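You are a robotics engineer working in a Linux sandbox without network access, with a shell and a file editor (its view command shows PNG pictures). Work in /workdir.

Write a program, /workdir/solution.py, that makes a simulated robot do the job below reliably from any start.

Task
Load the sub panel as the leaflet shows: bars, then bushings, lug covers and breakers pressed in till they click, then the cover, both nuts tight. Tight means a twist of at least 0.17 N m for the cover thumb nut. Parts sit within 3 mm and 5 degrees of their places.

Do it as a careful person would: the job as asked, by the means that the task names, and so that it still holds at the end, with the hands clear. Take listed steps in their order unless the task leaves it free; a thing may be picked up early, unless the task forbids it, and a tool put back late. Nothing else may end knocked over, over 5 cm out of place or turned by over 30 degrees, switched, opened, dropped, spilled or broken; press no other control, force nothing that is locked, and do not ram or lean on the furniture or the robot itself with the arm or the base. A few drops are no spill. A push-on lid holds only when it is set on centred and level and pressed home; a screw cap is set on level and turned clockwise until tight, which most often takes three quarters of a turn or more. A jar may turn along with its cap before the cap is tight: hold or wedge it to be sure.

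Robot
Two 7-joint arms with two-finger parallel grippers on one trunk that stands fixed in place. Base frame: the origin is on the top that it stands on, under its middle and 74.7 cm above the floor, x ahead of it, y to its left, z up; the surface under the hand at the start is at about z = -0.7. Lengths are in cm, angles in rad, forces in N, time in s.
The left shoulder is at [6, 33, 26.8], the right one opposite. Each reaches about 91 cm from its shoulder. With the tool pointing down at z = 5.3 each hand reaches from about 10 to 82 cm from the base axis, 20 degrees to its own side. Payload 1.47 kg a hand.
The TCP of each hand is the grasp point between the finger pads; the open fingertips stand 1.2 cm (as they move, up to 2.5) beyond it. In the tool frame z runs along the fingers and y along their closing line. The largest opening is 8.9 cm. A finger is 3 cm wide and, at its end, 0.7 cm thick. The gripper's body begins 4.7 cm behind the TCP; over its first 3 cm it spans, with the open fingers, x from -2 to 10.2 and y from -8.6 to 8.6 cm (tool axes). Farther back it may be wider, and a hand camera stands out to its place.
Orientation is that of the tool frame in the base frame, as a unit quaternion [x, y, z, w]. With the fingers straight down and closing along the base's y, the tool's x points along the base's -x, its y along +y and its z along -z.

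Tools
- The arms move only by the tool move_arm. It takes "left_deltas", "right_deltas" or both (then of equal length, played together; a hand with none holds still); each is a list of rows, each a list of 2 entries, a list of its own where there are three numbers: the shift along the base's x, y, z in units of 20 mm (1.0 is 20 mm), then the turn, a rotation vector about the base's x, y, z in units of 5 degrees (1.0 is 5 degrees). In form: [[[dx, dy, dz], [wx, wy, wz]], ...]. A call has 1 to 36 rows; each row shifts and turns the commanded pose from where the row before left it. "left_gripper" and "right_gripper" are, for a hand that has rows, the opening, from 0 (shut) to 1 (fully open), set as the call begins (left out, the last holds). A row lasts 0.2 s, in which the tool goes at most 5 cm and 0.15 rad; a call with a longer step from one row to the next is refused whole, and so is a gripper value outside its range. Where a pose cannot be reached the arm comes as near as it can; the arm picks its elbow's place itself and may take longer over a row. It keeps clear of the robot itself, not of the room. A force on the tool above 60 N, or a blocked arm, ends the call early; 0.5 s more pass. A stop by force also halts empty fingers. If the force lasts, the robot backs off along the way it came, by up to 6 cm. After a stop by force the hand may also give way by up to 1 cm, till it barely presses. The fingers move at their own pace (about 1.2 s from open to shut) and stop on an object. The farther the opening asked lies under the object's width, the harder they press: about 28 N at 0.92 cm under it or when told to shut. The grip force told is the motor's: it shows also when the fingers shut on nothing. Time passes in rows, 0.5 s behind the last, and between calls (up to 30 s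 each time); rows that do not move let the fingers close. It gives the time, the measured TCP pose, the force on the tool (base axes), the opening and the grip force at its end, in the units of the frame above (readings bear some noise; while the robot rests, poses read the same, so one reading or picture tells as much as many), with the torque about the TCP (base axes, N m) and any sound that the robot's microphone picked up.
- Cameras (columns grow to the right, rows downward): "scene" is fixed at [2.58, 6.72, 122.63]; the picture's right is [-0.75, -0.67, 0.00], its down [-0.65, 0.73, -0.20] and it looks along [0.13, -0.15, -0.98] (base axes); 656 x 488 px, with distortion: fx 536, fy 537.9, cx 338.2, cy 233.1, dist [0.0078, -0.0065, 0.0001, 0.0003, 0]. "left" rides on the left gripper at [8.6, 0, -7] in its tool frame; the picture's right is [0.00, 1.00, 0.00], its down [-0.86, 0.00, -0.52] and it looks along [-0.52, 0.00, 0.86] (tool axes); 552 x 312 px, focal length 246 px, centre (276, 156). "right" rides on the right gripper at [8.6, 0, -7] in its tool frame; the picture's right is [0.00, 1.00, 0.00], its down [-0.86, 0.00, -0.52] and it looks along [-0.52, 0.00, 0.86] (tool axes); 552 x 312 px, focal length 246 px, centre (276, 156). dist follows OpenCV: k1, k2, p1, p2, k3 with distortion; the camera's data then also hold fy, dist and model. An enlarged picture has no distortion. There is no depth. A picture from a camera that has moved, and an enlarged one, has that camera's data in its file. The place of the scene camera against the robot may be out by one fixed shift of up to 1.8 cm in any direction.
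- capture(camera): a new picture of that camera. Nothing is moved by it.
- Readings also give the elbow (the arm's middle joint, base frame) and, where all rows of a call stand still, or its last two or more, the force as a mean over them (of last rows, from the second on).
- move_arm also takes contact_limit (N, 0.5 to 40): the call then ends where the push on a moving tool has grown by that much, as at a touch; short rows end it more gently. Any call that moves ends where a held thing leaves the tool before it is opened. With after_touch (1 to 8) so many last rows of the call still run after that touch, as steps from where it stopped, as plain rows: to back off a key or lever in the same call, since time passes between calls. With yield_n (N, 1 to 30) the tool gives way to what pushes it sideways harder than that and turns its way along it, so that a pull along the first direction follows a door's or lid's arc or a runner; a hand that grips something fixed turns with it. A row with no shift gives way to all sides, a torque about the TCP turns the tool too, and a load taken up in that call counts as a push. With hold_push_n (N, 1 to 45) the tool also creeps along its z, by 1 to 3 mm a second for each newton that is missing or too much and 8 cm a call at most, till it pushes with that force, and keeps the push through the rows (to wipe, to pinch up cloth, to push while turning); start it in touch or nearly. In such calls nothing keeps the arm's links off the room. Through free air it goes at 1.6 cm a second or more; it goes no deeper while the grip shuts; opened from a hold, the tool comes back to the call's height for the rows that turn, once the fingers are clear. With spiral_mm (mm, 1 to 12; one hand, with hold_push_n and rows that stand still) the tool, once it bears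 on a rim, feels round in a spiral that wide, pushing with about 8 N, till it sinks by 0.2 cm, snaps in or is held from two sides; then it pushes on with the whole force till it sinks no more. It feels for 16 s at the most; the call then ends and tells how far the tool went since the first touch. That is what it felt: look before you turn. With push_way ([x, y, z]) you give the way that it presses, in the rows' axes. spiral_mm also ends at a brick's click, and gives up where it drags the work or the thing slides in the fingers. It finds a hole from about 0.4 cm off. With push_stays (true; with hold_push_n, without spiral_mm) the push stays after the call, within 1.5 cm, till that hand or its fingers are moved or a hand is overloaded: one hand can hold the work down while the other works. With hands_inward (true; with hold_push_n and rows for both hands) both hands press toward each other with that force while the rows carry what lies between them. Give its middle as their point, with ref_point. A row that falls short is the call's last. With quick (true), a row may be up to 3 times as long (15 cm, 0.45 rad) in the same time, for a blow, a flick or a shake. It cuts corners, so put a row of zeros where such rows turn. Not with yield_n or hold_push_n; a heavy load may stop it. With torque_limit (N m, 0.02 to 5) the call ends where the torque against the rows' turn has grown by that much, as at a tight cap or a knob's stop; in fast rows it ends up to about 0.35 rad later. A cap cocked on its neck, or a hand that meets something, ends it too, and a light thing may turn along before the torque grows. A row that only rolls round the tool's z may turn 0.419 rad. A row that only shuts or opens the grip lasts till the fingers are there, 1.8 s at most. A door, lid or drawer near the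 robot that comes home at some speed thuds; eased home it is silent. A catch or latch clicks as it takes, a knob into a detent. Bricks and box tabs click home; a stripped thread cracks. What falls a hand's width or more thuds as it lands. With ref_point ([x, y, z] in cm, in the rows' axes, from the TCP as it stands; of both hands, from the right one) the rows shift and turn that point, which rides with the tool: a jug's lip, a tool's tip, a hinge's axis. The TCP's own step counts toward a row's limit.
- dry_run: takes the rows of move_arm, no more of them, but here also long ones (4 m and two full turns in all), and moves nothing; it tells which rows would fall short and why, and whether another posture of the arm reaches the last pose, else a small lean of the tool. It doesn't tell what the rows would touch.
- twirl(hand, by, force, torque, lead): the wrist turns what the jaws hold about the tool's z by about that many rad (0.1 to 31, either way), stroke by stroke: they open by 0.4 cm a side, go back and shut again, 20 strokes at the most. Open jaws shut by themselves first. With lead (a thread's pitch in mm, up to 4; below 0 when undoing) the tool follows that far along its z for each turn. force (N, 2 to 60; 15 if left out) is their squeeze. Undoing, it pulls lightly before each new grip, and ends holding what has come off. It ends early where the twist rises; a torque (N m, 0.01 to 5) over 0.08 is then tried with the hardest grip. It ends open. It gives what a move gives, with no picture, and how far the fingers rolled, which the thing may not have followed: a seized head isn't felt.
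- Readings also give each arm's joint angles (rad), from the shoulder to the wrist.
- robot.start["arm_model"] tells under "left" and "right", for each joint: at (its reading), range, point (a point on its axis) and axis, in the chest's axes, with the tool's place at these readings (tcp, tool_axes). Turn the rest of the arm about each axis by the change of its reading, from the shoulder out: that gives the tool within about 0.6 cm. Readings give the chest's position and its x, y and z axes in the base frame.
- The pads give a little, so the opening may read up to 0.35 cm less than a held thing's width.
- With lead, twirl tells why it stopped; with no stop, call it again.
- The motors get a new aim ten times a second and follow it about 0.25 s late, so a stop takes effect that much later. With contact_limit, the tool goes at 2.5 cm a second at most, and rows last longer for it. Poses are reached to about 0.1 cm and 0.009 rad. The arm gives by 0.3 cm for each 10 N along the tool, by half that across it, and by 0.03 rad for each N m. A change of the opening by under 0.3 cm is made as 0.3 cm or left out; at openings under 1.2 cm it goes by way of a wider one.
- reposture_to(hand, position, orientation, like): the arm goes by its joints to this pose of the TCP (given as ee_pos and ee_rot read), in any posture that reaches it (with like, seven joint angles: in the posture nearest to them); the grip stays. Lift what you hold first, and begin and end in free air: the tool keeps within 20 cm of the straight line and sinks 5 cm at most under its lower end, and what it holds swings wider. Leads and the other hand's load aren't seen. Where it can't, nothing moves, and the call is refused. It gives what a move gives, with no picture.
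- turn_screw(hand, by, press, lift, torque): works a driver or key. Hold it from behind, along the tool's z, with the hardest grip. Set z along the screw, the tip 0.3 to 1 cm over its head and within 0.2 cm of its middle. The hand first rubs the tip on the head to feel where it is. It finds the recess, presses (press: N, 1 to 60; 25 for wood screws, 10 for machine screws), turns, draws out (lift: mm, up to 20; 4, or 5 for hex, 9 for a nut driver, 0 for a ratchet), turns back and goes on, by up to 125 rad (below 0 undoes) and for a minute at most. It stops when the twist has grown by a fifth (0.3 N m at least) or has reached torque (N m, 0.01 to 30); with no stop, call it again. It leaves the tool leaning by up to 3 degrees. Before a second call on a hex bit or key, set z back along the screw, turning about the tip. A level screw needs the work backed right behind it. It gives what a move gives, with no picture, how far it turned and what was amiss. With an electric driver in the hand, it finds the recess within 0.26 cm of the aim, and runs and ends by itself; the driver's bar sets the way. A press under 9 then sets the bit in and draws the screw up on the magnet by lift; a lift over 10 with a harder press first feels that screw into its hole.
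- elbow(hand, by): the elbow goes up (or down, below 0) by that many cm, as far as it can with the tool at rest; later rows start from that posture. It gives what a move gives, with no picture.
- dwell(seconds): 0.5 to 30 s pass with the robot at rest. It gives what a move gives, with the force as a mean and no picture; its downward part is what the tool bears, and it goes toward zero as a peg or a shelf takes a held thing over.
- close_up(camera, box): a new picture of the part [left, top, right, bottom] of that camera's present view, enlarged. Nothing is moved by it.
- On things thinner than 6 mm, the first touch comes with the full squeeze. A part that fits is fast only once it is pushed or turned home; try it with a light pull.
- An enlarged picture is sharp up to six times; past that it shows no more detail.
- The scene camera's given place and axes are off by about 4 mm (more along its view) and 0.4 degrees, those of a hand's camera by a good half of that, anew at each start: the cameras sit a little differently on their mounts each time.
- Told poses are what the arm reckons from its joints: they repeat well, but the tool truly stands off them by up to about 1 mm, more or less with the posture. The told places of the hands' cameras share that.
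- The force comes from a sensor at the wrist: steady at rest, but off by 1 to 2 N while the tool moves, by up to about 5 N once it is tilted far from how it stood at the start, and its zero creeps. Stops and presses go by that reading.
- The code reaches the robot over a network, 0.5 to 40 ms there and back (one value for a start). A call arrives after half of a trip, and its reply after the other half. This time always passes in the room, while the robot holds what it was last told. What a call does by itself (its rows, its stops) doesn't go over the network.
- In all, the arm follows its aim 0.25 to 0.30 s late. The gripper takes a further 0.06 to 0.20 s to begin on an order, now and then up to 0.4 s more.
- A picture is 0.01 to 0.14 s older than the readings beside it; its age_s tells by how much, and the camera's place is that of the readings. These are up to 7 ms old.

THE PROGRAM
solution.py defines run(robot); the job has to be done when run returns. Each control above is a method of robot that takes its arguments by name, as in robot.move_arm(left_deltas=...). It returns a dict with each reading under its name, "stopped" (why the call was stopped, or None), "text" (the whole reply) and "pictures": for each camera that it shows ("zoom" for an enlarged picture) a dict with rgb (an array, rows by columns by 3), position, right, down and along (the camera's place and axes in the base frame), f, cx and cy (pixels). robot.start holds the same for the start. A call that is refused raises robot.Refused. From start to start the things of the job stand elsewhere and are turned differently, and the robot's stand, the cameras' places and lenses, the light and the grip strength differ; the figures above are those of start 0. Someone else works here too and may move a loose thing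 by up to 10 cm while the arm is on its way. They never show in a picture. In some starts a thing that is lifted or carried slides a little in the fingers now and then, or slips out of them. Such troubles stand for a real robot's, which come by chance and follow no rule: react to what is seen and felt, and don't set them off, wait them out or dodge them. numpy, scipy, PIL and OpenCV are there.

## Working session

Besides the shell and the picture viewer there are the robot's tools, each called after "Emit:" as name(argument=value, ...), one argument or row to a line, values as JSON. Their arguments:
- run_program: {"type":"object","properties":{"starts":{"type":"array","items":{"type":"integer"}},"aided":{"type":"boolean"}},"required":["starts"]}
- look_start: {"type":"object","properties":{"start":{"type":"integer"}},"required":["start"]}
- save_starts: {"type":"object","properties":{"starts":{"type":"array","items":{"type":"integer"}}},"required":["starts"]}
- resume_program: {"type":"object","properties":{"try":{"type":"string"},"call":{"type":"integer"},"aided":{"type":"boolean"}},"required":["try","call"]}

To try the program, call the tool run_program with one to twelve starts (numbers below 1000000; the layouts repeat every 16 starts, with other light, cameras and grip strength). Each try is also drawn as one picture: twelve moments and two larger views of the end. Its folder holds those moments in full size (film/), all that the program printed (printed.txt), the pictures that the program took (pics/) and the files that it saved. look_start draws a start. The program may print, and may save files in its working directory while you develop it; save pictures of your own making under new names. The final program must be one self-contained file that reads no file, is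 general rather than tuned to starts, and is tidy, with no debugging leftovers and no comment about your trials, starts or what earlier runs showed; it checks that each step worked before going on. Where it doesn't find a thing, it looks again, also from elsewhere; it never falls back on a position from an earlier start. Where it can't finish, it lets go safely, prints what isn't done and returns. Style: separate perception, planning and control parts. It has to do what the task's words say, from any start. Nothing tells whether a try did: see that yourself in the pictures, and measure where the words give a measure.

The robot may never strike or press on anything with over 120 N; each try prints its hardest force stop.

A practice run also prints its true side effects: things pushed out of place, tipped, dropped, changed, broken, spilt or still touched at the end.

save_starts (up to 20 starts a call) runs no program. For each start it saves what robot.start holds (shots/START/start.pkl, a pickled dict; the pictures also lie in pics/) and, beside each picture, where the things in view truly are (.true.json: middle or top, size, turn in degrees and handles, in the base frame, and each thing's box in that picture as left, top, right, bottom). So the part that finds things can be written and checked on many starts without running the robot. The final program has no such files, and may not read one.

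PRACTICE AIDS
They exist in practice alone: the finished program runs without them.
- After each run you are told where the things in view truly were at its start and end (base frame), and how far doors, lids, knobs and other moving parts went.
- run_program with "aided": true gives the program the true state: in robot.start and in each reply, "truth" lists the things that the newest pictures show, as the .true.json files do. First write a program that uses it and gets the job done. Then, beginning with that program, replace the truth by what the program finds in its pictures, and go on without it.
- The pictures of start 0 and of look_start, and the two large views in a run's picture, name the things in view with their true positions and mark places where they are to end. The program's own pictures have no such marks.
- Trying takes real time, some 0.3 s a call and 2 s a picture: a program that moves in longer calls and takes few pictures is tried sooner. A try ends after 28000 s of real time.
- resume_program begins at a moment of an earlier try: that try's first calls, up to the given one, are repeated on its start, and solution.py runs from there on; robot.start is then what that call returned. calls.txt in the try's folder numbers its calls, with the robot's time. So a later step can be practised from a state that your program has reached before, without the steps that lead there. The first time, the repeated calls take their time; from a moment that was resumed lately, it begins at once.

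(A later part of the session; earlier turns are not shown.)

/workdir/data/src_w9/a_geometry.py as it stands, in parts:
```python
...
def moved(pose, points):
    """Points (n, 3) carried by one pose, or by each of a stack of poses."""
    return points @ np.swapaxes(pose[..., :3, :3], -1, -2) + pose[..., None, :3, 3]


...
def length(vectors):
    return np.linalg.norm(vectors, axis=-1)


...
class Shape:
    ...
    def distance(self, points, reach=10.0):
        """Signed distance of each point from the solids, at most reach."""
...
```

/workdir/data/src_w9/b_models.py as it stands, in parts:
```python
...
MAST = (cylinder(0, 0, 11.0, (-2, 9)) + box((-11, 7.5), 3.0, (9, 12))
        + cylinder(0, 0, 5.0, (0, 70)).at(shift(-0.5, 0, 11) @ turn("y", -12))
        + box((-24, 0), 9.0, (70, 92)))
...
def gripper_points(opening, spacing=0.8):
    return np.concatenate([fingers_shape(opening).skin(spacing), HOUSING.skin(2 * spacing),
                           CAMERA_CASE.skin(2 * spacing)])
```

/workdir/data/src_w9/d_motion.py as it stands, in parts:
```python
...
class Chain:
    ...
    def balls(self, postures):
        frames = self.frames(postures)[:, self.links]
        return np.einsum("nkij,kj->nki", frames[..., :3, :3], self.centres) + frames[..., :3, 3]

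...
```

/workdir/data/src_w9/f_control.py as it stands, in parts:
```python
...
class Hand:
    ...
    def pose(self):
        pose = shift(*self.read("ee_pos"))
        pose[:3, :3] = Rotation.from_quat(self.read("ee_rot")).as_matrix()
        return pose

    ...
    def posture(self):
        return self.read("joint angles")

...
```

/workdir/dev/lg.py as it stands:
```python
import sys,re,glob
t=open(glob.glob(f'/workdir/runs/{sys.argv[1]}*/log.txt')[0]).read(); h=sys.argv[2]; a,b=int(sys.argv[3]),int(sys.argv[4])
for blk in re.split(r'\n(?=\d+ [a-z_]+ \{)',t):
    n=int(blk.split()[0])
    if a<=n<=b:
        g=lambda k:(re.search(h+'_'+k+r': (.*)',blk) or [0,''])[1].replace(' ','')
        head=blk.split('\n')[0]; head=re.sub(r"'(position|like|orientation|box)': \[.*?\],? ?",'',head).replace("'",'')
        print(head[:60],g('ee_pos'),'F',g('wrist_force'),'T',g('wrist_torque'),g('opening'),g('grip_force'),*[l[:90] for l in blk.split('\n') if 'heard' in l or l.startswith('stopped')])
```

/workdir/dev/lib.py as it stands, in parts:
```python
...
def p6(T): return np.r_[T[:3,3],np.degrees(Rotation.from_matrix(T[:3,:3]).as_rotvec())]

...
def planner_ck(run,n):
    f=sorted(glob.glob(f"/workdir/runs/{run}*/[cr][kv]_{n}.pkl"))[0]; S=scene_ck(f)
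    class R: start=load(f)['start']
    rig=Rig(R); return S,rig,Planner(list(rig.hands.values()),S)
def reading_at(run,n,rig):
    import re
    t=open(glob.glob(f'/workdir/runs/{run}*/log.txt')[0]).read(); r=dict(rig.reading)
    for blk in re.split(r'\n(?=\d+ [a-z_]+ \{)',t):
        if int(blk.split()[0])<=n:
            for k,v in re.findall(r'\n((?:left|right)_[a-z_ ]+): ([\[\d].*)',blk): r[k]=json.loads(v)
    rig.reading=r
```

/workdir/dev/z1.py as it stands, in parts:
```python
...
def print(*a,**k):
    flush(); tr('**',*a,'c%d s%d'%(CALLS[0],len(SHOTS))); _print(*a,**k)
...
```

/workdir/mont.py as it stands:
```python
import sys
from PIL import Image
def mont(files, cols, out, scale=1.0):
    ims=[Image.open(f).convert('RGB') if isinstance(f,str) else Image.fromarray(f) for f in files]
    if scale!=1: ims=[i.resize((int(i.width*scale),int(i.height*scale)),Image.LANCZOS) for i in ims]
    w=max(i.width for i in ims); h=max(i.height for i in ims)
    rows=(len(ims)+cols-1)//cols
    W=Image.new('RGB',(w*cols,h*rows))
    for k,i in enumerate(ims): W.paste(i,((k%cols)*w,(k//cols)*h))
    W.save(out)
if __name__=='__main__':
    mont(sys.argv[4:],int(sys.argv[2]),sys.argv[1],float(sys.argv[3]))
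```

```bash
cd /workdir && cat src/c2_table.py src/c9_scene.py
```

```text
# =============================================================================
# Perception: what lies where on the table
# =============================================================================

class TableMap:
    """Level slices through the room, carved out wherever a view sees bare table behind."""

    def __init__(self, views, table, area, cell):
        self.views, self.table, self.area, self.cell = views, table, area, cell
        self.low = area.poses[0, :2, 3] - area.halves[0, :2]
        self.size = tuple(np.ceil(2 * area.halves[0, :2] / cell).astype(int))
        self.slices = {}

    def places(self, height):
        """The middles of all cells at a height over the table: (rows, columns, 3)."""
        x, y = np.meshgrid(*[self.low[k] + self.cell * np.arange(self.size[k]) for k in (0, 1)])
        return np.dstack([x, y, np.full_like(x, self.table + height)])

    def slice(self, height):
        """1 where something may be at that height over the table, 0 where nothing is."""
        height = round(height, 1)
        if height not in self.slices:
            filled = np.ones(self.size[::-1], np.float32)
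            for view in self.views:
                lens = np.diag([view.focal, view.focal, 1.0])
                lens[:2, 2] = view.centre
                grid = np.diag([self.cell, self.cell, 0.0])
                grid[:, 2] = np.append(self.low, self.table + height) - view.eye
                mapping = lens @ view.camera[:3, :3].T @ grid
                seen = cv2.warpPerspective(view.clutter, mapping, self.size, borderValue=1,
                                           flags=cv2.INTER_LINEAR | cv2.WARP_INVERSE_MAP)
                depth = (mapping[2, 0] * np.arange(self.size[0]) + mapping[2, 2]
                         + mapping[2, 1] * np.arange(self.size[1])[:, None])
                np.minimum(filled, seen, out=filled, where=depth > 0)
            self.slices[height] = filled
        return self.slices[height]

    def matches(self, shape, height, known=Shape(), count=1):
        """Scores and poses at which the shape's cut at a height suits the map, the best first.

        Cells that the known things take up speak neither for nor against it.
        """
        filled = self.slice(height).copy()
        filled[known.distance(self.places(height), 1) < 0.2] = 0.4
        section = shape.cut(height - 0.1)
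        radius = length(shape.skin(1.0)[:, :2]).max()
        cells = int(radius / self.cell) + 6
        x, y = np.meshgrid(*[self.cell * np.arange(-cells, cells + 1)] * 2)
        points = np.dstack([x, y, np.full_like(x, height)])
        best, yaws, first = np.full_like(filled, -1), np.zeros_like(filled), None
        for yaw in np.linspace(0, 360, 4 * int(0.7 * radius / self.cell + 1), endpoint=False):
            away = section.at(turn("z", yaw)).distance(points) / self.cell
            inside, ring = away < -0.5, (away > 1) & (away < 4)
            if first is None:
                first = inside
            elif (first != inside).sum() < 3:
                break
            kernel = np.float32(inside / inside.sum() - ring / ring.sum())
            scores = cv2.filter2D(filled, -1, kernel, borderType=cv2.BORDER_REPLICATE)
            yaws[scores > best] = yaw
            best = np.maximum(best, scores)
        found = []
        for _ in range(count):
            _, score, _, cell = cv2.minMaxLoc(best)
            place = self.low + self.cell * np.array(cell)
            found.append((score, shift(*place, self.table) @ turn("z", yaws[cell[::-1]])))
            cv2.circle(best, cell, int(0.6 * radius / self.cell) + 2, -1, -1)
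        return found

    def boxes(self, mask, heights):
        """An upright box round each patch of a mask, the largest first."""
        contours, _ = cv2.findContours(np.uint8(mask), cv2.RETR_EXTERNAL, cv2.CHAIN_APPROX_SIMPLE)
        found = []
        for contour in sorted(contours, key=cv2.contourArea, reverse=True):
            middle, size, yaw = cv2.minAreaRect(contour)
            place = shift(*self.low + self.cell * np.array(middle), self.table) @ turn("z", yaw)
            found.append(box(*(np.array(size) + 1) * self.cell / 2, heights).at(place))
        return union(found)

    def table_top(self):
        """A tall box over the table's top."""
        return self.boxes(ndimage.binary_opening(self.slice(0) < 0.3, iterations=3), 500)[0]

    def unexplained(self, known, top):
        """Low boxes round whatever is neither bare table nor a known thing."""
        places = self.places(0.8)
        unknown = ((self.slice(0.8) > 0.5) & (known.distance(places, 2) > 0.6)
                   & (top.distance(places) < -3) & (self.area.distance(places) < -3))
        return self.boxes(ndimage.binary_opening(unknown), (0, 1.4))


def showing(views, point, count, beyond=10):
    """The views that show a point most sharply, or miss it by few pixels."""
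    return sorted((v for v in views if v.frames(v.project(point), -beyond)
                   and (point - v.eye) @ v.camera[:3, 2] > 0), key=lambda v: -v.scale(point))[:count]


def find_panel(chart):
    """The panel's pose: first from its rim, then which way round from its insides."""
    _, pose = chart.matches(BULK, RIM)[0]
    views = showing(chart.views, pose[:3, 3], 12, 40)
    found = []
    for way in (0, 180):
        guess = search(PANEL, pose @ turn("z", way), views, (1.2, 1.2, 1.2, 0, 0, 0.06),
                       blur=0.6, spacing=1.5)
        found.append(fit(PANEL, guess, views, (1, 1, 1, 0, 0, 0.1), reach=0.6, spacing=1.0))
    pose, support = max(found, key=lambda f: f[1])
    if support < 0.25:
        raise Trouble("the panel does not show")
    return pose


def find_leaflet(chart, known):
    """The room that the leaflet takes up, from the line that it stands on."""
    score, pose = chart.matches(box((0, 10), 21.0, (0, 1)), 0.5, known)[0]
    found = [fit(LEAFLET_FACE, pose @ way, chart.views, (2, 2, 0, 0, 0, 0.1), reach=1.5, spacing=1.0)
             for way in (SAME, shift(x=10) @ turn("z", 180))]
    pose, support = max(found, key=lambda f: f[1])
    return LEAFLET.at(pose) if support > 0.25 else Shape()


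def find_cover(chart, known):
    """The cover lies on a wooden rest, and may slope."""
    plate = box(15.3, 8.8, (0, 2))
    found = []
    for _, pose in chart.matches(plate, 1.6, known, 2):
        views = showing(chart.views, pose[:3, 3], 10, 250)
        pose = search(COVER.shape, raised(pose, 1.3), views, (1.5, 1.5, 1, 0.1, 0.1, 0.06),
                      blur=0.6, spacing=1.0)
        found.append(fit(COVER.shape, pose, views, (1, 1, 1, 0.1, 0.1, 0.1), reach=0.8, spacing=0.6))
    pose, support = max(found, key=lambda f: f[1])
    return pose if support > 0.35 else None


def paint_match(kind, pose, views, blockers):
    """From 0 to 1, how well the part's colours show where they should."""
    matches = []
    for k, paint in enumerate(kind.paints):
        solid, rest = kind.shape[k].at(pose), kind.shape[np.arange(len(kind.shape.poses)) != k]
        inset = min(0.2, 0.9 * solid.halves.min())
        points = solid.grown(-inset).skin(max(0.3, solid.halves.max() / 4))
        if k == 0:
            points = points[points[:, 2] > points[:, 2].max() - 0.2] + (0, 0, inset)
        shown = [(v, points[v.sees(points, blockers + rest.at(pose))]) for v in views]
        scores = [v.likeness(seen, paint) for v, seen in shown if len(seen)]
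        matches.append(np.concatenate(scores).mean() if scores else 0.3)
    return float(np.mean(matches))


def leeway_of(kind, pose):
    """How far a fit may move a lying part; only one that lies flat is sure to stay level."""
    if kind is COVER or np.abs(pose[2, :3]).max() < 0.9995:
        return np.array([1, 1, 0.5, 0.1, 0.1, 0.3])
    return np.array([1, 1, 0.1, 0, 0, 0.3])


def judge(kind, pose, views, blockers, trust=0.0):
    """Fit a lying part near a pose, and tell which of its lookalike poses it is in.

    Trust speaks for the given one. Gives the pose, and from 0 to 1 how well its edges
    and its colours show.
    """
    leeway = leeway_of(kind, pose)
    pose, _ = fit(kind.shape, pose, views, leeway, blockers, 0.6)
    fits = [fit(kind.shape, twin, views, leeway, blockers, 0.25) for twin in kind.lookalikes(pose)]
    evidence = [edge_evidence(kind.shape, p[None], views, blockers, 0.03, 0.2) for p, _ in fits]
    colours = [paint_match(kind, p, views, blockers) for p, _ in fits]
    doubt = 4 / max(v.scale(pose[:3, 3]) for v in views)
    best = np.argmax([(e - 0.08).sum() / max(e.size for e in evidence) + c + doubt * kind.is_usual(p)
                      + trust * (e is evidence[0]) for e, c, (p, _) in zip(evidence, colours, fits)])
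    return *fits[best], colours[best]


def sightings(chart, kinds, known):
    """Likely poses for parts of these kinds, which are all of one size: (score, kind, pose)."""
    found = []
    for attitude in kinds[0].rests:
        lying = kinds[0].lying(attitude)
        body = kinds[0].shape[0].at(lying)
        height = body.skin(0.5)[:, 2].max()
        if body.rounds[0] and abs(attitude[2, 2]) < 0.5:
            height *= 0.7
        for outline, spot in chart.matches(kinds[0].shape.at(lying), height, known, len(kinds) + 3):
            if outline < 0.35:
                break
            pose = spot @ lying
            views, blockers = showing(chart.views, pose[:3, 3], 7), known.near(pose[:3, 3], 12)
            for kind in dict.fromkeys(kinds):
                if max(paint_match(kind, p, views[:4], blockers) for p in kind.lookalikes(pose)[:2]) > 0.2:
                    fitted, edges, colours = judge(kind, pose, views, blockers)
                    if edges > 0.3 and colours > 0.3:
                        found.append((outline + edges + colours + 0.3 * kind.is_usual(fitted),
                                      kind, fitted))
    return sorted(found, key=lambda f: -f[0])


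def find_parts(chart, kinds, known):
    """Poses on the table for as many of the listed kinds as show: a list of (kind, pose)."""
    placed = []
    for size in sorted({kind.size for kind in kinds}, reverse=True):
        wanted = [kind for kind in kinds if kind.size == size]
        for score, kind, pose in sightings(chart, wanted, known):
            body = kind.shape[0].at(pose).grown(-0.4).skin(1.0)
            if kind in wanted and score > 1.9 and known.distance(body).min() > -0.1:
                wanted.remove(kind)
                placed.append((kind, pose))
                known = known + kind.shape.at(pose)
    return placed


def recognise(kind, pose, view, blockers):
    """The kind and pose of the part that should lie close to a pose."""
    guess = search(kind.shape, pose, [view], (1.5, 1.5, 0, 0, 0, 2 / length(kind.corners).max()),
                   blockers, 0.2, 0.3)
    trust = 0.1 if pose[2, 2] > 0.9 else 1
    stayed, strayed = (judge(kind, p, [view], blockers, trust) for p in (pose, guess))
    seen, edges, _ = strayed if sum(strayed[1:]) > sum(stayed[1:]) + 0.1 else stayed
    colours = {rival: paint_match(rival, seen, [view], blockers) - 0.2 * (rival is not kind)
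               for rival in KINDS if rival.size == kind.size}
    if edges < 0.4 or edges + max(colours.values()) < 0.65:
        raise Lost(f"the {kind.name} is not where it was")
    return max(colours, key=colours.get), kind.nearest_spin(seen, pose)


def pinpoint(kind, pose, views, blockers):
    """The exact pose of a lying part; it takes more than one view to tell its height."""
    leeway = np.append((1, 1, len(views) > 1), leeway_of(kind, pose)[3:] / 3)
    return kind.nearest_spin(fit(kind.shape, pose, views, leeway, blockers, 0.25, 0.2)[0], pose)


def shows_at(kind, pose, view, blockers):
    """Whether the view shows a part at that pose."""
    seen, support = fit(kind.shape, pose, [view], (0.1, 0.1, 0.02, 0, 0, 0), blockers, 0.25, 0.2)
    return support > 0.3 and length(gap(pose, seen)) < 0.25


def find_in_hand(kind, pose, view, blockers):
    """The pose of a held part, which may have slid and turned between the pads, and its support.

    One view tells little of depth and pitch, so the fits are kept close to their guesses.
    """
    slew = 0.03 * (kind.folds in (1, 2))
    droop = 0.3 if kind is COVER else slew
    pivot = view.tool @ shift(z=1.2)
    shape = kind.shape.at(inverse(pivot) @ pose)
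    guesses = [search(shape, pivot, [view], (x, y, z, droop, pitch, slew), blockers, 0.08, 0.2, view.tool)
               for x, y, z, pitch in ((0, 0, 0, 0), (0.1, 0.1, 1.0, 0), (0.8, 0.1, 1.0, 0.3))]
    fits = [fit(shape, guess, [view], (0.008, 0.008, 0.008, slew, 0.003 * (kind is COVER), slew), blockers,
                0.15, 0.15, view.tool) for guess in guesses]
    seen, support = fits[np.argmax(np.subtract([support for _, support in fits], (0, 0.12, 0.2)))]
    return seen @ inverse(pivot) @ pose, support


# =============================================================================
# Perception: what is known of the work
# =============================================================================

@dataclass(eq=False)
class Part:
    kind: Kind
    pose: np.ndarray
    seated: bool = False

    @property
    def shape(self):
        return self.kind.shape.at(self.pose)

    @property
    def middle(self):
        return (self.pose @ self.kind.middle)[:3, 3]


@dataclass
class Scene:
    """The table with all that is known to be on it."""

    table: float = -0.6
    top: Shape = None
    panel: np.ndarray = None
    fixtures: Shape = field(default_factory=Shape)
    rest: Shape = field(default_factory=Shape)      # whatever the cover lay on
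    strays: Shape = field(default_factory=Shape)    # things seen, but not known for what they are
    parts: list = field(default_factory=list)

    def things(self, but=None):
        """All that stands on the table and is known for what it is, except one part."""
        shapes = [MAST, PLATES, self.fixtures] + [p.shape for p in self.parts if p is not but]
        if self.panel is not None:
            shapes.append((CASE + INSIDE + BATTENS).at(self.panel))
        return union(shapes)

    def around(self, part):
        """What may hide a part from a camera close to it."""
        return self.things(part).near(part.middle, 20)

    def footprints(self):
        """What is known to hide the table."""
        return self.things() + COLUMNS + BULK.at(self.panel)

    def obstacles(self, but=None):
        return self.things(but) + self.rest + self.strays

    def room(self, but=None, headroom=0.0):
        """The obstacles together with the table top and the wall behind it."""
        return (self.obstacles(but) + box(200, 200, (-50, self.table + headroom))
                + box((75, 200), 200, (0, 200)))

    def is_over_panel(self, point):
        return BULK.cut(FLOOR).at(self.panel).distance(point) < 0

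    def ground(self, kind, pose):
        """The table's height by a part; one that lies on it shows that best."""
        lowest = moved(pose, kind.corners)[:, 2].min()
        return lowest if lowest < self.table + 0.3 else self.table

    def settled(self, kind, pose):
        """The pose of a part that has come straight down on the table from a pose."""
        return raised(pose, self.table - moved(pose, kind.corners)[:, 2].min())

    def loaded_panel(self):
        """The panel with its seated parts, in its own frame."""
        return PANEL + union(p.shape for p in self.parts if p.seated).at(inverse(self.panel))

    def missing(self):
        kinds = [seat.kind for seat in SEATS]
        for part in self.parts:
            kinds.remove(part.kind)
        return kinds

    def loose(self, kind):
        return [p for p in self.parts if p.kind is kind and not p.seated]

    def correct(self, part, kind, pose):
        """Note where a part lies. If it was mistaken for another, so was that one for it."""
        part.pose = pose
        if kind in self.missing():
            part.kind = kind
        elif self.loose(kind):
            self.loose(kind)[0].kind, part.kind = part.kind, kind

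    def is_there(self, part, views):
        """Whether the views still show a part where it was, or do not show that place."""
        views = showing(views, part.middle, 7, 250 if part.kind is COVER else 10)
        blockers = self.things(part).near(part.middle, 12)
        return not views or min(judge(part.kind, part.pose, views, blockers, 1)[1:]) > 0.3

    def review(self, views, area):
        """Bring what is known of an area of the table up to date."""
        self.parts[:] = [p for p in self.parts if p.seated or area.distance(p.middle) > -3
                         or self.is_there(p, views)]
        if COVER in self.missing():
            cover = find_cover(TableMap(views, self.table, area.grown(20), 0.5), self.footprints())
            self.parts += [] if cover is None else [Part(COVER, cover)]
        chart = TableMap(views, self.table, area, 0.25)
        wanted = [kind for kind in self.missing() if kind is not COVER]
        self.parts += [Part(*found) for found in find_parts(chart, wanted, self.footprints())]
        self.strays = (chart.unexplained(self.footprints(), self.top)
                       + self.strays[area.distance(self.strays.poses[:, :3, 3]) > -3])
        for cover in self.loose(COVER):
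            self.rest = box(14, 7.5, (-3, -0.1)).at(cover.pose)
```

```bash
cd /workdir && cut -c1-300 runs/047_start35/trace.txt | grep -A24 'c882' | tail -20; cut -c1-500 runs/047_start37/trace.txt | grep -A12 'c354 t576' | cut -c1-400;  grep -A5 'c487 t794' runs/047_start37/trace.txt | cut -c1-300; python3 dev/lg.py 047_start37 right 1207 1213
```

```text
15 A breaker left to [28 1]up0 from [12.9 -10.5 0.1] up0.0 w7.6 tilt0 cost19 c923 t1700
  seen [0.13 0.13 -0.10] [-0 0 0] s203  [-0.01 -0.03 0.09]0.88 [-0.00 -0.02 0.05]0.84 [-0.07 0.09 0.00]0.85
15 A breaker left to [28 -2]up1 from [28.0 -2.0 0.3] up0.0 w7.6 tilt45 cost14 c956 t1764
  seen [-0.04 0.00 -0.16] [0 0 -0] s207  [-0.00 -0.01 0.01]0.84 [0.03 -0.10 0.10]0.78 [0.03 -0.06 0.00]0.84
** Looking again: the part slipped out of the fingers. c972 s211
  search [28.3 -2.4 14.4]
  review [28 -2] c1004 t1815 gone [] new [] missing ['15 A breaker'] strays 3
  search [35.3 63.0 -0.2]
  review [35 63] c1033 t1841 gone [] new [] missing ['15 A breaker'] strays 3
  search [38.2 19.6 -0.2]
  review [38 20] c1058 t1860 gone [] new ['15 A breaker[51.0 3.4 0.3]up0.0'] missing [] strays 2
15 A breaker left to [44 0]up1 from [51.0 3.4 0.3] up0.0 w7.6 tilt45 cost18 c1058 t1863
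  seen [0.18 0.06 -0.15] [0 -0 0] s259  [-0.11 0.01 0.09]0.85 [-0.04 0.01 0.03]0.85 [0.04 -0.09 0.00]0.88
15 A breaker right SEAT from [44.0 0.0 2.3] up1.0 w4.4 tilt0 cost7 c1083 t1903
  seen [0.05 -0.04 -0.27] [-0 0 -0] s263  [-0.01 -0.01 0.01]0.69 [-0.00 0.00 0.05]0.65 [0.03 -0.02 0.00]0.61
** Looking again: the part slipped out of the fingers. c1105 s267
  search [43.7 -0.4 14.8]
  review [44 -0] c1130 t1950 gone [] new ['15 A breaker[42.8 3.2 2.3]up1.0'] missing [] strays 2
15 A breaker right SEAT from [42.8 3.2 2.3] up1.0 w4.4 tilt0 cost11 c1130 t1950
  seen [-0.03 -0.10 -0.31] [-0 0 -0] s283  [0.01 -0.00 0.01]0.69 [0.01 0.01 0.02]0.65 [-0.00 0.02 0.00]0.63
  review [40 26] c354 t576 gone [] new ['lug cover[44.7 20.7 0.2]up1.0'] missing [] strays 7
lug cover right SEAT from [10.5 15.0 0.2] up1.0 w2.1 tilt10 cost14 c354 t576
  seen [-0.07 -0.14 0.10] [-0 -0 1] s120  [0.12 0.04 -0.23]0.93 [-0.01 0.00 0.02]0.83 [0.02 0.00 -0.00]0.97
  inhand [0.02 -0.00 0.01] [0.0 0.0 -0.0] 0.85 s124 panel [-0.02 -0.00 0.16] 0.75
    [0.00,0.07>0.17] 0.17/3 0.16/3 0.16/4 0.16/4 | 0.16/6 0.15/8 0.15/13 0.17/16(6) 0.16/19(5) 0.14/21(7) 0.12/25(7) 0.08/26(6) -0.74/18 -0.73/10(5) -0.73/5(6) -0.73/5(4) -0.73/2(5) -0.74/2 FINGERTIP 1.15/3 1.14/7 1.13/10 1.13/14(6) 1.12/16 1.12/18 1.11/23(7) 1.11/25(5) 1.10/29(6) 1.10/31(6) 1.09/34(6) 1.02/36(6)! 1.03/17(10) 1.06/11(7) 1.06/9(6) 1.04/6 1.05/4
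  shows True [-0.01 -0.00 0.00] 0.75 s126 [('[-0.0 0.1 0.1]', 0)]
lug cover right SEAT from [44.7 20.7 0.2] up1.0 w2.1 tilt0 cost11 c436 t728
  seen [-0.06 -0.06 0.25] [-0 -0 -0] s127  [0.14 0.05 -0.35]0.66 [0.00 0.00 -0.00]0.66 [0.00 0.00 0.00]0.00
** Looking again: the part slipped out of the fingers. c456 s131
  search [26.6 31.3 30.2]
  review [27 31] c487 t794 gone [] new ['lug cover[33.4 34.0 0.3]up1.0'] missing [] strays 9
lug cover left SEAT from [33.4 34.0 0.3] up1.0 w2.1 tilt0 cost18 c487 t794
  seen [-0.00 0.04 0.13] [-0 -0 0] s147  [0.01 -0.01 -0.04]0.92 [0.00 -0.05 -0.12]0.94 [-0.03 0.05 -0.00]0.89
  inhand [0.02 0.00 0.02] [-0.0 -0.0 0.0] 0.97 s151 panel [-0.05 0.01 0.09] 0.73
  review [27 31] c487 t794 gone [] new ['lug cover[33.4 34.0 0.3]up1.0'] missing [] strays 9
lug cover left SEAT from [33.4 34.0 0.3] up1.0 w2.1 tilt0 cost18 c487 t794
  seen [-0.00 0.04 0.13] [-0 -0 0] s147  [0.01 -0.01 -0.04]0.92 [0.00 -0.05 -0.12]0.94 [-0.03 0.05 -0.00]0.89
  inhand [0.02 0.00 0.02] [-0.0 -0.0 0.0] 0.97 s151 panel [-0.05 0.01 0.09] 0.73
    [0.05,-0.01>1.45] 1.46/3 1.45/6 spiral[-0.09,0.05>0.17] 0.17/3 0.17/3 | 0.16/8 0.15/13 0.13/22(8) 0.10/25(7) -0.81/4 -0.81/2(4) -0.81/0 -0.81/0 -0.81/2 -0.81/2 FINGERTIP 1.16/3 1.15/8 1.15/10 1.14/14(5) 1.13/17(5) 1.13/20(5) 1.12/23(6) 1.12/26(6) 1.11/30(7) 1.09/32(7) 1.08/36(6) 1.03/38(8)! 1.06
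  shows True [0.01 0.06 0.00] 0.83 s153 [('[0.1 0.0 0.1]', 0)]
60 A breaker right to [38 -14]up1 from [34.4 -8.5 1.7] up0.0 w7.6 tilt45 cost11 c566 t940
1207 reposture_to {hand: right, } [53.35,-3.99,45.14] F [0.0,0.0,0.3] T [0.01,0.01,-0.04] 2.99 0.1
1208 reposture_to {hand: right, } [16.36,29.17,11.37] F [0.1,0.2,0.1] T [-0.03,-0.01,0.02] 2.99 0.0
1209 close_up {camera: right, }  F  T   
1210 move_arm {} [16.46,29.33,11.42] F [0.2,0.3,0.2] T [-0.05,0.01,0.03] 2.99 0.0
1211 move_arm {contact_limit: 6.0} [16.48,29.34,10.87] F [0.0,0.2,0.6] T [-0.03,-0.04,0.02] 2.99 0.0
1212 move_arm {right_gripper: 0.33783783783783783} [16.48,29.34,10.89] F [0.0,0.1,0.5] T [-0.02,-0.04,0.02] 2.99 0.1
1213 move_arm {} [16.47,29.36,11.42] F [0.0,0.3,0.6] T [-0.04,-0.04,0.02] 2.99 0.1
```

```bash
cd /workdir && cat src/c1_vision.py; cat dev/sh.py dev/lg.py dev/rv.py
```

```text
# =============================================================================
# Perception: pictures, and models fitted to their edges
# =============================================================================

class Lens:
    """What is learnt of one camera: how it sits on its hand, and how it shows colours."""

    def __init__(self):
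        self.fix = np.eye(4)
        self.table, self.grey = np.array([-0.15, -0.25]), np.zeros(2)

    @property
    def contrast(self):
        return length(self.table - self.grey)

    def learn_colours(self, views):
        """Most of what shows over the work area is either green table or grey."""
        area = np.stack(np.meshgrid(np.arange(15, 60), np.arange(-50, 50), 0), -1).reshape(-1, 3)
        colours = np.concatenate([v.colours(area[v.sees(area)]) for v in views
                                  if v.lens is self and v.sees(area).any()])
        tints = tint(colours[(colours.max(1) > 40) & (colours.max(1) < 240)])
        is_table = tints.sum(1) < np.percentile(tints.sum(1), 60)
        for _ in range(5):
            self.table, self.grey = (np.median(tints[k], axis=0) for k in (is_table, ~is_table))
            is_table = length(tints - self.table) < length(tints - self.grey)


class View:
    """A picture from a hand's camera, and where it was taken from."""

    def __init__(self, shot, lens, tool, opening):
        self.rgb, self.lens, self.tool = shot["rgb"], lens, tool
        self.told = shift(*shot["position"])
        axes = np.transpose([shot["right"], shot["down"], shot["along"]])
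        self.told[:3, :3] = Rotation.from_matrix(axes).as_matrix()
        self.focal, self.centre = shot["f"], np.array([shot["cx"], shot["cy"]]) - 0.5
        self.fingers = fingers_shape(opening).grown(0.15).at(tool)

    @property
    def camera(self):
        return self.told @ self.lens.fix

    @property
    def eye(self):
        return self.camera[:3, 3]

    @cached_property
    def smooth(self):
        return cv2.GaussianBlur(self.rgb.astype(np.float32), (0, 0), 0.8)

    @cached_property
    def grain(self):
        """The slope that a faint edge has to beat."""
        return 2.5 * float(np.median(length(self.smooth[::3, 2:] - self.smooth[::3, :-2]))) + 2

    @cached_property
    def edge_field(self):
        """For each pixel the direction across its edge, as a vector of twice the angle."""
        dx, dy = (cv2.Sobel(self.smooth, -1, *order) / 4 for order in ((1, 0), (0, 1)))
        xx, yy, xy = ((a * b).sum(2) for a, b in ((dx, dx), (dy, dy), (dx, dy)))
        return np.dstack([xx - yy, 2 * xy]) / (xx + yy + 2 * self.grain ** 2)[..., None]

    def blurred_edges(self, width):
        return cv2.GaussianBlur(self.edge_field, (0, 0), width) * max(1, 0.8 * width)

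    def project(self, points):
        camera = self.camera
        local = (points - camera[:3, 3]) @ camera[:3, :3]
        return self.centre + self.focal * local[..., :2] / np.maximum(local[..., 2:], 1e-3)

    def rays(self, pixels):
        local = (pixels - self.centre) / self.focal
        return np.concatenate([local, np.ones_like(local[..., :1])], -1) @ self.camera[:3, :3].T

    def on_level(self, pixels, height):
        """The points at that height which the pixels show."""
        rays = self.rays(pixels)
        return self.eye + rays * (height - self.eye[2]) / np.minimum(rays[..., 2:], -1e-3)

    def scale(self, point):
        """Pixels to the cm at a point."""
        return self.focal / max(1.0, (point - self.eye) @ self.camera[:3, 2])

    def frames(self, pixels, border=3):
        return ((pixels > border) & (pixels < np.array(self.rgb.shape[1::-1]) - border - 1)).all(-1)

    def sees(self, points, blockers=Shape()):
        seen = self.frames(self.project(points))
        seen[seen] = ~(self.fingers + blockers).hides(self.eye, points[seen])
        return seen

    def colours(self, points):
        return sample(self.rgb, self.project(points)[None])[0].astype(float)

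    def covered(self, shape):
        """A mask of the pixels that the solids cover."""
        mask, camera = np.zeros(self.rgb.shape[:2], np.uint8), self.camera
        for k, half in enumerate(shape.halves):
            points = shape[k].skin(max(half.min(), half.max() / 4))
            points = points[(points - camera[:3, 3]) @ camera[:3, 2] > 2]
            if len(points):
                cv2.fillConvexPoly(mask, cv2.convexHull(np.int32(self.project(points))), 1)
        return mask.astype(bool)

    @cached_property
    def bare_colour(self):
        """The colour of the bare table here, or None if too little of it shows."""
        colours = self.smooth[::3, ::3].reshape(-1, 3)
        bare = length(tint(colours) - self.lens.table) < 0.3 * self.lens.contrast
        return np.median(colours[bare], axis=0) if bare.mean() > 0.03 else None

    @cached_property
    def clutter(self):
        """0 where the picture shows bare table, 1 where it shows anything else."""
        if self.bare_colour is None:
            return np.ones(self.rgb.shape[:2], np.float32)
        off = length(tint(self.smooth) - tint(self.bare_colour)) / self.lens.contrast
        dark = 1 - 2 * self.smooth[..., 1] / self.bare_colour[1]
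        robot = self.covered(self.fingers + MAST + COLUMNS)
        return np.maximum.reduce([2.5 * off - 0.6, 3 * dark - 0.7, robot]).clip(0, 1).astype("f4")

    def likeness(self, points, paint):
        """From 0 to 1, how much each point looks like the paint."""
        hue, saturation, lightness = PAINTS[paint]
        colours = self.colours(points)
        balanced = np.float32(colours / np.exp(np.insert(self.lens.grey, 1, 0)))
        hues, saturations, _ = cv2.cvtColor(balanced[None], cv2.COLOR_RGB2HSV)[0].T
        chroma = saturations * np.exp(1j * np.radians(hues - hue))
        off = np.hypot((chroma.real - saturation) / (0.11 + 0.12 * saturation), chroma.imag / 0.11)
        if self.bare_colour is not None:
            light = np.log((colours.max(1) + 1) / self.bare_colour[1])
            off = np.hypot(off, (np.maximum(light, -0.8) - lightness) / 0.5)
        return np.exp(-off ** 2 / 2) * sample(self.clutter, self.project(points)[None])[0]


def tint(rgb):
    """Red and blue against green, on a scale that brightness does not change."""
    logs = np.log(rgb + 6.0)
    return logs[..., ::2] - logs[..., 1:2]


def sample(image, pixels):
    """The image between its pixels, at an array (rows, columns, 2) of places."""
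    return cv2.remap(image, pixels.astype(np.float32), None, cv2.INTER_LINEAR,
                     borderMode=cv2.BORDER_REPLICATE)


def edge_normals(view, points, tangents):
    """Where edge points show in the view, and the direction across each edge."""
    pixels = view.project(points)
    along = view.project(points + 0.05 * tangents) - pixels
    along /= length(along)[..., None] + 1e-9
    return pixels, along[..., ::-1] * (1, -1)


def visible_edges(view, shape, pose, blockers, spacing):
    """Edge points and their directions, in the shape's frame, that the view shows."""
    points, tangents = shape.outline(moved(inverse(pose), view.eye[None])[0], spacing)
    seen = view.sees(moved(pose, points), blockers)
    return points[seen], tangents[seen]


def nearest_edges(view, pixels, normals, reach):
    """How far along its normal the likeliest edge lies from each pixel, and how clear it is."""
    steps = np.arange(-int(2 * reach) - 3, int(2 * reach) + 4) / 2
    line = pixels[:, None] + steps[:, None] * normals[:, None]
    aside = normals[:, None, ::-1] * (1.5, -1.5)
    profile = sum(sample(view.smooth, line + k * aside) for k in (-1, 0, 1)) / 3
    slope = length(profile[:, 4:] - profile[:, :-4])
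    before, here, after = slope[:, :-2], slope[:, 1:-1], slope[:, 2:]
    clear = np.where((here >= before) & (here > after), here ** 2 / (here ** 2 + view.grain ** 2), 0)
    best = np.argmax(clear * here ** 0.3 * np.exp(-(steps[3:-3] / reach) ** 2), axis=1)
    before, here, after, clear = (a[np.arange(len(best)), best] for a in (before, here, after, clear))
    between = 0.25 * (after - before) / np.maximum(2 * here - before - after, 1e-6)
    return steps[3:-3][best] + np.clip(between, -0.25, 0.25), clear


def edge_equations(view, pose, points, tangents, reach):
    """For each edge point: its miss in pixels, its weight, and how pose and lens move it."""
    placed, camera = moved(pose, points), view.camera
    pixels, normals = edge_normals(view, placed, tangents @ pose[:3, :3].T)
    misses, clear = nearest_edges(view, pixels, normals, reach)
    local = (placed - camera[:3, 3]) @ camera[:3, :3]
    across = np.concatenate([normals, -(normals * local[:, :2] / local[:, 2:]).sum(1)[:, None]], 1)
    across *= view.focal / local[:, 2:]
    pull = across @ camera[:3, :3].T
    by_pose = np.concatenate([pull, np.cross(placed - pose[:3, 3], pull)], 1)
    by_lens = -np.concatenate([across, np.cross(local, across)], 1)
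    return misses, clear, by_pose, by_lens


def robust_step(slopes, misses, weights, reach, drift, leeway):
    """The step that explains the misses best, where going far beyond the leeway costs."""
    step, stiffness = np.zeros(len(leeway)), 1 / np.maximum(leeway, 1e-5) ** 2
    for width in (reach, reach / 2, reach / 3):
        trust = weights / (1 + ((misses - slopes @ step) / width) ** 2) ** 2
        normal = slopes.T @ (slopes * trust[:, None]) + np.diag(stiffness)
        step = np.linalg.solve(normal, slopes.T @ (trust * misses) - stiffness * drift)
    return step


def fit(shape, pose, views, leeway, blockers=Shape(), reach=0.4, spacing=0.3, frame=SAME):
    """Draw a pose onto the edges in the views, from up to about reach cm away.

    The leeway tells how far it may go along and about each axis of the frame.
    Gives the pose and the share of its edges that the views bear out.
    """
    prior, support, axes = pose, 0.0, np.kron(np.eye(2), frame[:3, :3])
    for stage, share in enumerate((1, 0.7, 0.5, 0.35, 0.25, 0.15, 0.1)):
        if stage in (0, 3):
            edges = [(v, *visible_edges(v, shape, pose, blockers, spacing)) for v in views]
            edges = [e for e in edges if len(e[1]) > 3]
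        if not edges:
            return pose, 0.0
        scales = np.array([view.scale(pose[:3, 3]) for view, _, _ in edges])
        reaches = np.maximum(1.5, max(0.04, share * reach) * scales)
        rows = [edge_equations(v, pose, p, t, r) for (v, p, t), r in zip(edges, reaches)]
        misses, clear, slopes, _ = map(np.concatenate, zip(*rows))
        pose = nudged(pose, axes @ robust_step(slopes @ axes, misses, clear, np.mean(reaches),
                                               gap(prior, pose) @ axes, np.array(leeway, float)))
        allowed = np.repeat(np.maximum(1.3, 0.045 * scales), [len(p) for _, p, _ in edges])
        support = float(np.mean(clear * (np.abs(misses) < allowed)))
    return pose, support


def edge_evidence(shape, poses, views, blockers=Shape(), blur=0.15, spacing=0.5):
    """How well the views bear out each edge point, at each of many poses near the first."""
    evidence = [np.zeros((len(poses), 1))]
    for view in views:
        points, tangents = visible_edges(view, shape, poses[0], blockers, spacing)
        if len(points) < 4:
            continue
        doubled = view.blurred_edges(round(max(0.6, blur * view.scale(poses[0][:3, 3])), 1))
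        pixels, n = edge_normals(view, moved(poses, points),
                                 tangents @ np.swapaxes(poses[:, :3, :3], 1, 2))
        found = sample(doubled, pixels)
        evidence.append((found[..., 0] * (n[..., 0] ** 2 - n[..., 1] ** 2)
                         + found[..., 1] * 2 * n[..., 0] * n[..., 1]) * view.frames(pixels))
    return np.hstack(evidence)


def search(shape, pose, views, scatter, blockers=Shape(), blur=0.3, spacing=0.5, frame=SAME):
    """The best pose among random ones about a guess, drawn ever closer."""
    guesses, axes = pose[None], np.kron(np.eye(2), frame[:3, :3])
    for share in (1, 0.4, 0.15):
        steps = (RANDOM.uniform(-share, share, (700, 6)) * scatter) @ axes.T
        steps[0] = 0
        poses = guesses[np.arange(len(steps)) % len(guesses)].copy()
        poses[:, :3, :3] = Rotation.from_rotvec(steps[:, 3:]).as_matrix() @ poses[:, :3, :3]
        poses[:, :3, 3] += steps[:, :3]
        scores = edge_evidence(shape, poses, views, blockers, blur * share ** 0.5, spacing).sum(1)
        guesses = poses[np.argsort(-scores)[:6]]
    return guesses[0]


def pad_edges(view):
    """The edges of the open fingers' pads that the view shows, in the tool's frame."""
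    points, tangents = PADS.outline(moved(inverse(view.tool), view.eye[None])[0], 0.6)
    seen = view.frames(view.project(moved(view.tool, points))) & (points[:, 2] > -2.4)
    return points[seen], tangents[seen]


def calibrate(pose, stations):
    """Fit the panel's pose together with the way each camera sits on its hand.

    Each station holds the views from one posture, in which the arm may be a little off.
    The panel shows how a camera is turned; the open fingers beside it show where it is.
    """
    fits = [fit(PANEL, search(PANEL, pose, views, (0.8, 0.8, 0.8, 0, 0, 0.015), blur=0.4, spacing=1.2),
                views, (1, 1, 1, 0.1, 0.1, 0.1), spacing=0.8) for views in stations]
    stations = [views for views, (_, support) in zip(stations, fits) if support > 0.5]
    if len(stations) < 4:
        raise Trouble("the panel does not show clearly")
    offsets = np.array([gap(pose, seen)[:3] for seen, support in fits if support > 0.5])
    lenses = list(dict.fromkeys(views[0].lens for views in stations))
    leeway = np.array([9, 9, 9, 0, 0, 1] + [0.3, 0.3, 0.3, 0.01, 0.01, 0.01] * len(lenses)
                      + [0.05] * offsets.size)

    def equations(view, owner, edges, reach, station=None):
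        misses, clear, by_pose, by_lens = edge_equations(
            view, owner, *edges, max(1.5, reach * view.scale(owner[:3, 3])))
        slopes = ([by_pose * (station is not None)] + [by_lens * (k is view.lens) for k in lenses]
                  + [by_pose[:, :3] * (k == station) for k in range(len(stations))])
        return np.hstack(slopes), misses, clear

    for stage, reach in enumerate((0.3, 0.25, 0.4, 0.3, 0.2, 0.15, 0.1, 0.1)):
        rows = []
        for station, views in enumerate(stations):
            seen = shift(*offsets[station]) @ pose
            for view in views:
                edges, pads = visible_edges(view, PANEL, seen, Shape(), 0.6), pad_edges(view)
                if len(edges[0]) > 3:
                    rows.append(equations(view, seen, edges, reach, station))
                if len(pads[0]) > 3 and stage > 1:
                    rows.append(equations(view, view.tool, pads, reach))
        drift = np.concatenate([np.zeros(6), *(gap(SAME, k.fix) for k in lenses), *offsets])
        step = robust_step(*map(np.concatenate, zip(*rows)), 25 * reach, drift, leeway)
        pose, offsets = nudged(pose, step[:6]), offsets + step[-offsets.size:].reshape(-1, 3)
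        for lens, change in zip(lenses, step[6:-offsets.size].reshape(-1, 6)):
            lens.fix = lens.fix @ twist(change)
    return pose


from lib import *
V=shots(sys.argv[1]); D=load(glob.glob(f'/workdir/runs/{sys.argv[1]}*/shots.pkl')[0]); ims=[]
for i in map(int,sys.argv[2:]):
    items=[(PANEL if n=='panel' else K[n].shape,T) for n,T in D[i].get('fits',[])]
    im=overlay(V[i],items,union(s.at(T) for s,T in items if s is not PANEL).grown(-0.03),1,0.2); cv2.putText(im,str(i),(4,14),0,0.5,(255,255,0),1); ims.append(im)
while len(ims)%min(3,len(ims)): ims.append(ims[0]*0)
c=min(3,len(ims)); cv2.imwrite('/workdir/pics/a.png',np.vstack([np.hstack(ims[k:k+c]) for k in range(0,len(ims),c)])[...,::-1])
import sys,re,glob
t=open(glob.glob(f'/workdir/runs/{sys.argv[1]}*/log.txt')[0]).read(); h=sys.argv[2]; a,b=int(sys.argv[3]),int(sys.argv[4])
for blk in re.split(r'\n(?=\d+ [a-z_]+ \{)',t):
    n=int(blk.split()[0])
    if a<=n<=b:
        g=lambda k:(re.search(h+'_'+k+r': (.*)',blk) or [0,''])[1].replace(' ','')
        head=blk.split('\n')[0]; head=re.sub(r"'(position|like|orientation|box)': \[.*?\],? ?",'',head).replace("'",'')
        print(head[:60],g('ee_pos'),'F',g('wrist_force'),'T',g('wrist_torque'),g('opening'),g('grip_force'),*[l[:90] for l in blk.split('\n') if 'heard' in l or l.startswith('stopped')])
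from lib import *
def review_of(run,n):
    f=glob.glob(f'/workdir/runs/{run}*/rv_{n}.pkl')[0]; d=load(f); S=scene_ck(f); V=shots(run); 
    lens={}
    for h,l in d['lens'].items():
        lens[h]=Lens(); vars(lens[h]).update(l)
    views=[V[i] for i in d['views']]
    for v in views: v.lens=lens[v.hand]
    return S,views,Shape(**d['area'])
```

```bash
cd /workdir/dev && cat > r.py <<'E'
from lib import *
S,rig,pl=planner_ck('047_start37',1198)
for n in (1210,1211,1256,1257):
    reading_at('047_start37',n,rig); L,Rr=rig.hands['left'],rig.hands['right']
    print(n,L.posture,Rr.posture,p6(Rr.pose)); print(Rr.pose[:3,:3].T)
    a,b=Rr.chain.balls(Rr.posture[None])[0],L.chain.balls(L.posture[None])[0]
    D=length(a[:,None]-b[None])-Rr.chain.radii[:,None]-L.chain.radii
    for i in np.argsort(D.min(1))[:4]:
        j=D[i].argmin(); print('  ',Rr.chain.links[i],a[i],Rr.chain.radii[i],'vs',L.chain.links[j],b[j],L.chain.radii[j],'%.2f'%D[i,j])
    P=gripper_points(3.0); W=moved(Rr.pose,P); d=length(W[:,:2]-(6,33)); k=d.argmin(); print('   col',d[k],P[k],W[k]); print('   mast',MAST.distance(W).min(),(MAST.distance(a)-Rr.chain.radii).min())
E
python3 r.py; python3 lg.py 047_start37 right 1255 1259; grep -A22 '^1211 ' ../runs/047_start37/log.txt | cut -c1-300 | grep -v '^left\|^chest'
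```

```text
1210 [-2.604  0.099 -0.106  1.201  0.01   1.848 -0.812] [1.264 0.829 0.026 1.164 0.339 1.346 0.998] [ 16.46   29.33   11.42  173.995  15.316 -34.55 ]
[[ 0.91   0.161 -0.382]
 [ 0.175 -0.985 -0.   ]
 [-0.376 -0.067 -0.924]]
   7 [16.148 33.301 12.316] 2.6 vs 0 [ 6.   33.   13.06] 5.0 2.58
   7 [16.077 29.239 22.175] 2.6 vs 1 [ 6.   33.   21.31] 5.0 3.19
   7 [16.85  29.363 12.322] 2.6 vs 0 [ 6.   33.   13.06] 5.0 3.87
   7 [18.95  31.778 18.323] 4.0 vs 1 [ 6.   33.   18.56] 5.0 4.01
   col 7.994005187652399 [-1.5   -2.25   2.466] [13.774 31.139  9.714]
   mast 10.0 4.8
1211 [-2.604  0.099 -0.106  1.201  0.01   1.848 -0.812] [1.264 0.836 0.028 1.168 0.339 1.335 0.995] [ 16.48   29.34   10.87  173.868  15.483 -34.524]
[[ 0.91   0.163 -0.382]
 [ 0.177 -0.984  0.001]
 [-0.376 -0.069 -0.924]]
   7 [16.093 33.35  11.764] 2.6 vs 0 [ 6.   33.   13.06] 5.0 2.58
   7 [16.029 29.283 21.62 ] 2.6 vs 1 [ 6.   33.   21.31] 5.0 3.10
   7 [16.798 29.413 11.767] 2.6 vs 0 [ 6.   33.   13.06] 5.0 3.85
   7 [18.9   31.825 17.768] 4.0 vs 1 [ 6.   33.   18.56] 5.0 3.98
   col 8.009335811665752 [-1.5   -2.25   2.466] [13.79  31.14   9.161]
   mast 10.0 4.8
1256 [-2.632  0.099 -0.072  1.203  0.005  1.85  -0.803] [1.269 0.827 0.019 1.175 0.339 1.335 0.993] [ 16.49   29.22   11.06  173.934  15.489 -34.182]
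[[ 0.911  0.163 -0.379]
 [ 0.177 -0.984  0.002]
 [-0.372 -0.069 -0.926]]
   7 [16.225 33.23  12.007] 2.6 vs 0 [ 6.   33.   13.06] 5.0 2.68
   7 [16.097 29.157 21.86 ] 2.6 vs 1 [ 6.   33.   21.31] 5.0 3.22
   7 [16.933 29.293 12.013] 2.6 vs 0 [ 6.   33.   13.06] 5.0 3.99
   7 [18.991 31.704 18.03 ] 4.0 vs 1 [ 6.   33.   18.56] 5.0 4.07
   col 8.054011759774513 [-1.5   -2.25   2.466] [13.807 31.02   9.341]
   mast 10.0 4.8
1257 [-2.632  0.098 -0.072  1.203  0.005  1.85  -0.803] [1.269 0.833 0.024 1.162 0.344 1.346 0.997] [ 16.19   29.35   11.19  173.757  15.489 -35.072]
[[ 0.907  0.163 -0.388]
 [ 0.177 -0.984  0.001]
 [-0.382 -0.069 -0.922]]
   7 [15.84  33.377 12.162] 2.6 vs 0 [ 6.   33.   13.06] 5.0 2.29
   7 [15.815 29.322 22.024] 2.6 vs 1 [ 6.   33.   21.31] 5.0 2.91
   7 [16.552 29.441 12.168] 2.6 vs 0 [ 6.   33.   13.06] 5.0 3.57
   7 [18.668 31.865 18.159] 4.0 vs 1 [ 6.   33.   18.56] 5.0 3.73
   col 7.7149877209344595 [-1.5   -2.25   2.466] [13.49  31.149  9.497]
   mast 10.0 4.8
1255 reposture_to {hand: right, } [16.49,29.22,11.06] F [0.0,0.2,0.7] T [-0.02,-0.04,0.02] 2.99 0.0
1256 close_up {camera: right, }  F  T   
1257 move_arm {} [16.19,29.35,11.19] F [0.1,0.0,0.2] T [0.0,-0.01,0.01] 2.99 0.1
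1258 move_arm {contact_limit: 6.0} [16.2,29.35,11.04] F [0.0,-0.1,0.3] T [0.01,-0.03,0.0] 2.99 0.0
1259 move_arm {right_gripper: 0.33783783783783783} [16.2,29.35,11.06] F [-0.1,0.0,0.3] T [0.0,-0.03,0.0] 2.99 0.2
1211 move_arm {'contact_limit': 6.0}
   time: 1717.7
right_ee_pos: [16.48, 29.34, 10.87]
right_ee_rot: [0.977, 0.087, -0.194, 0.018]
right_wrist_force: [0.0, 0.2, 0.6]
right_wrist_torque: [-0.03, -0.04, 0.02]
right_opening: 2.99
right_grip_force: 0.0
right_joint angles: [1.264, 0.836, 0.028, 1.168, 0.339, 1.335, 0.995]
right_elbow: [13.48, -8.89, 42.59]
right hand out of reach, approached as far as the arm can: row 3 (row 3: the arm would meet the robot's body; short by 0.4 cm and 0.0 rad)
right joints allow a turn about the tool's z of: [1.571, -0.524]
1212 move_arm {'right_gripper': 0.33783783783783783}
```

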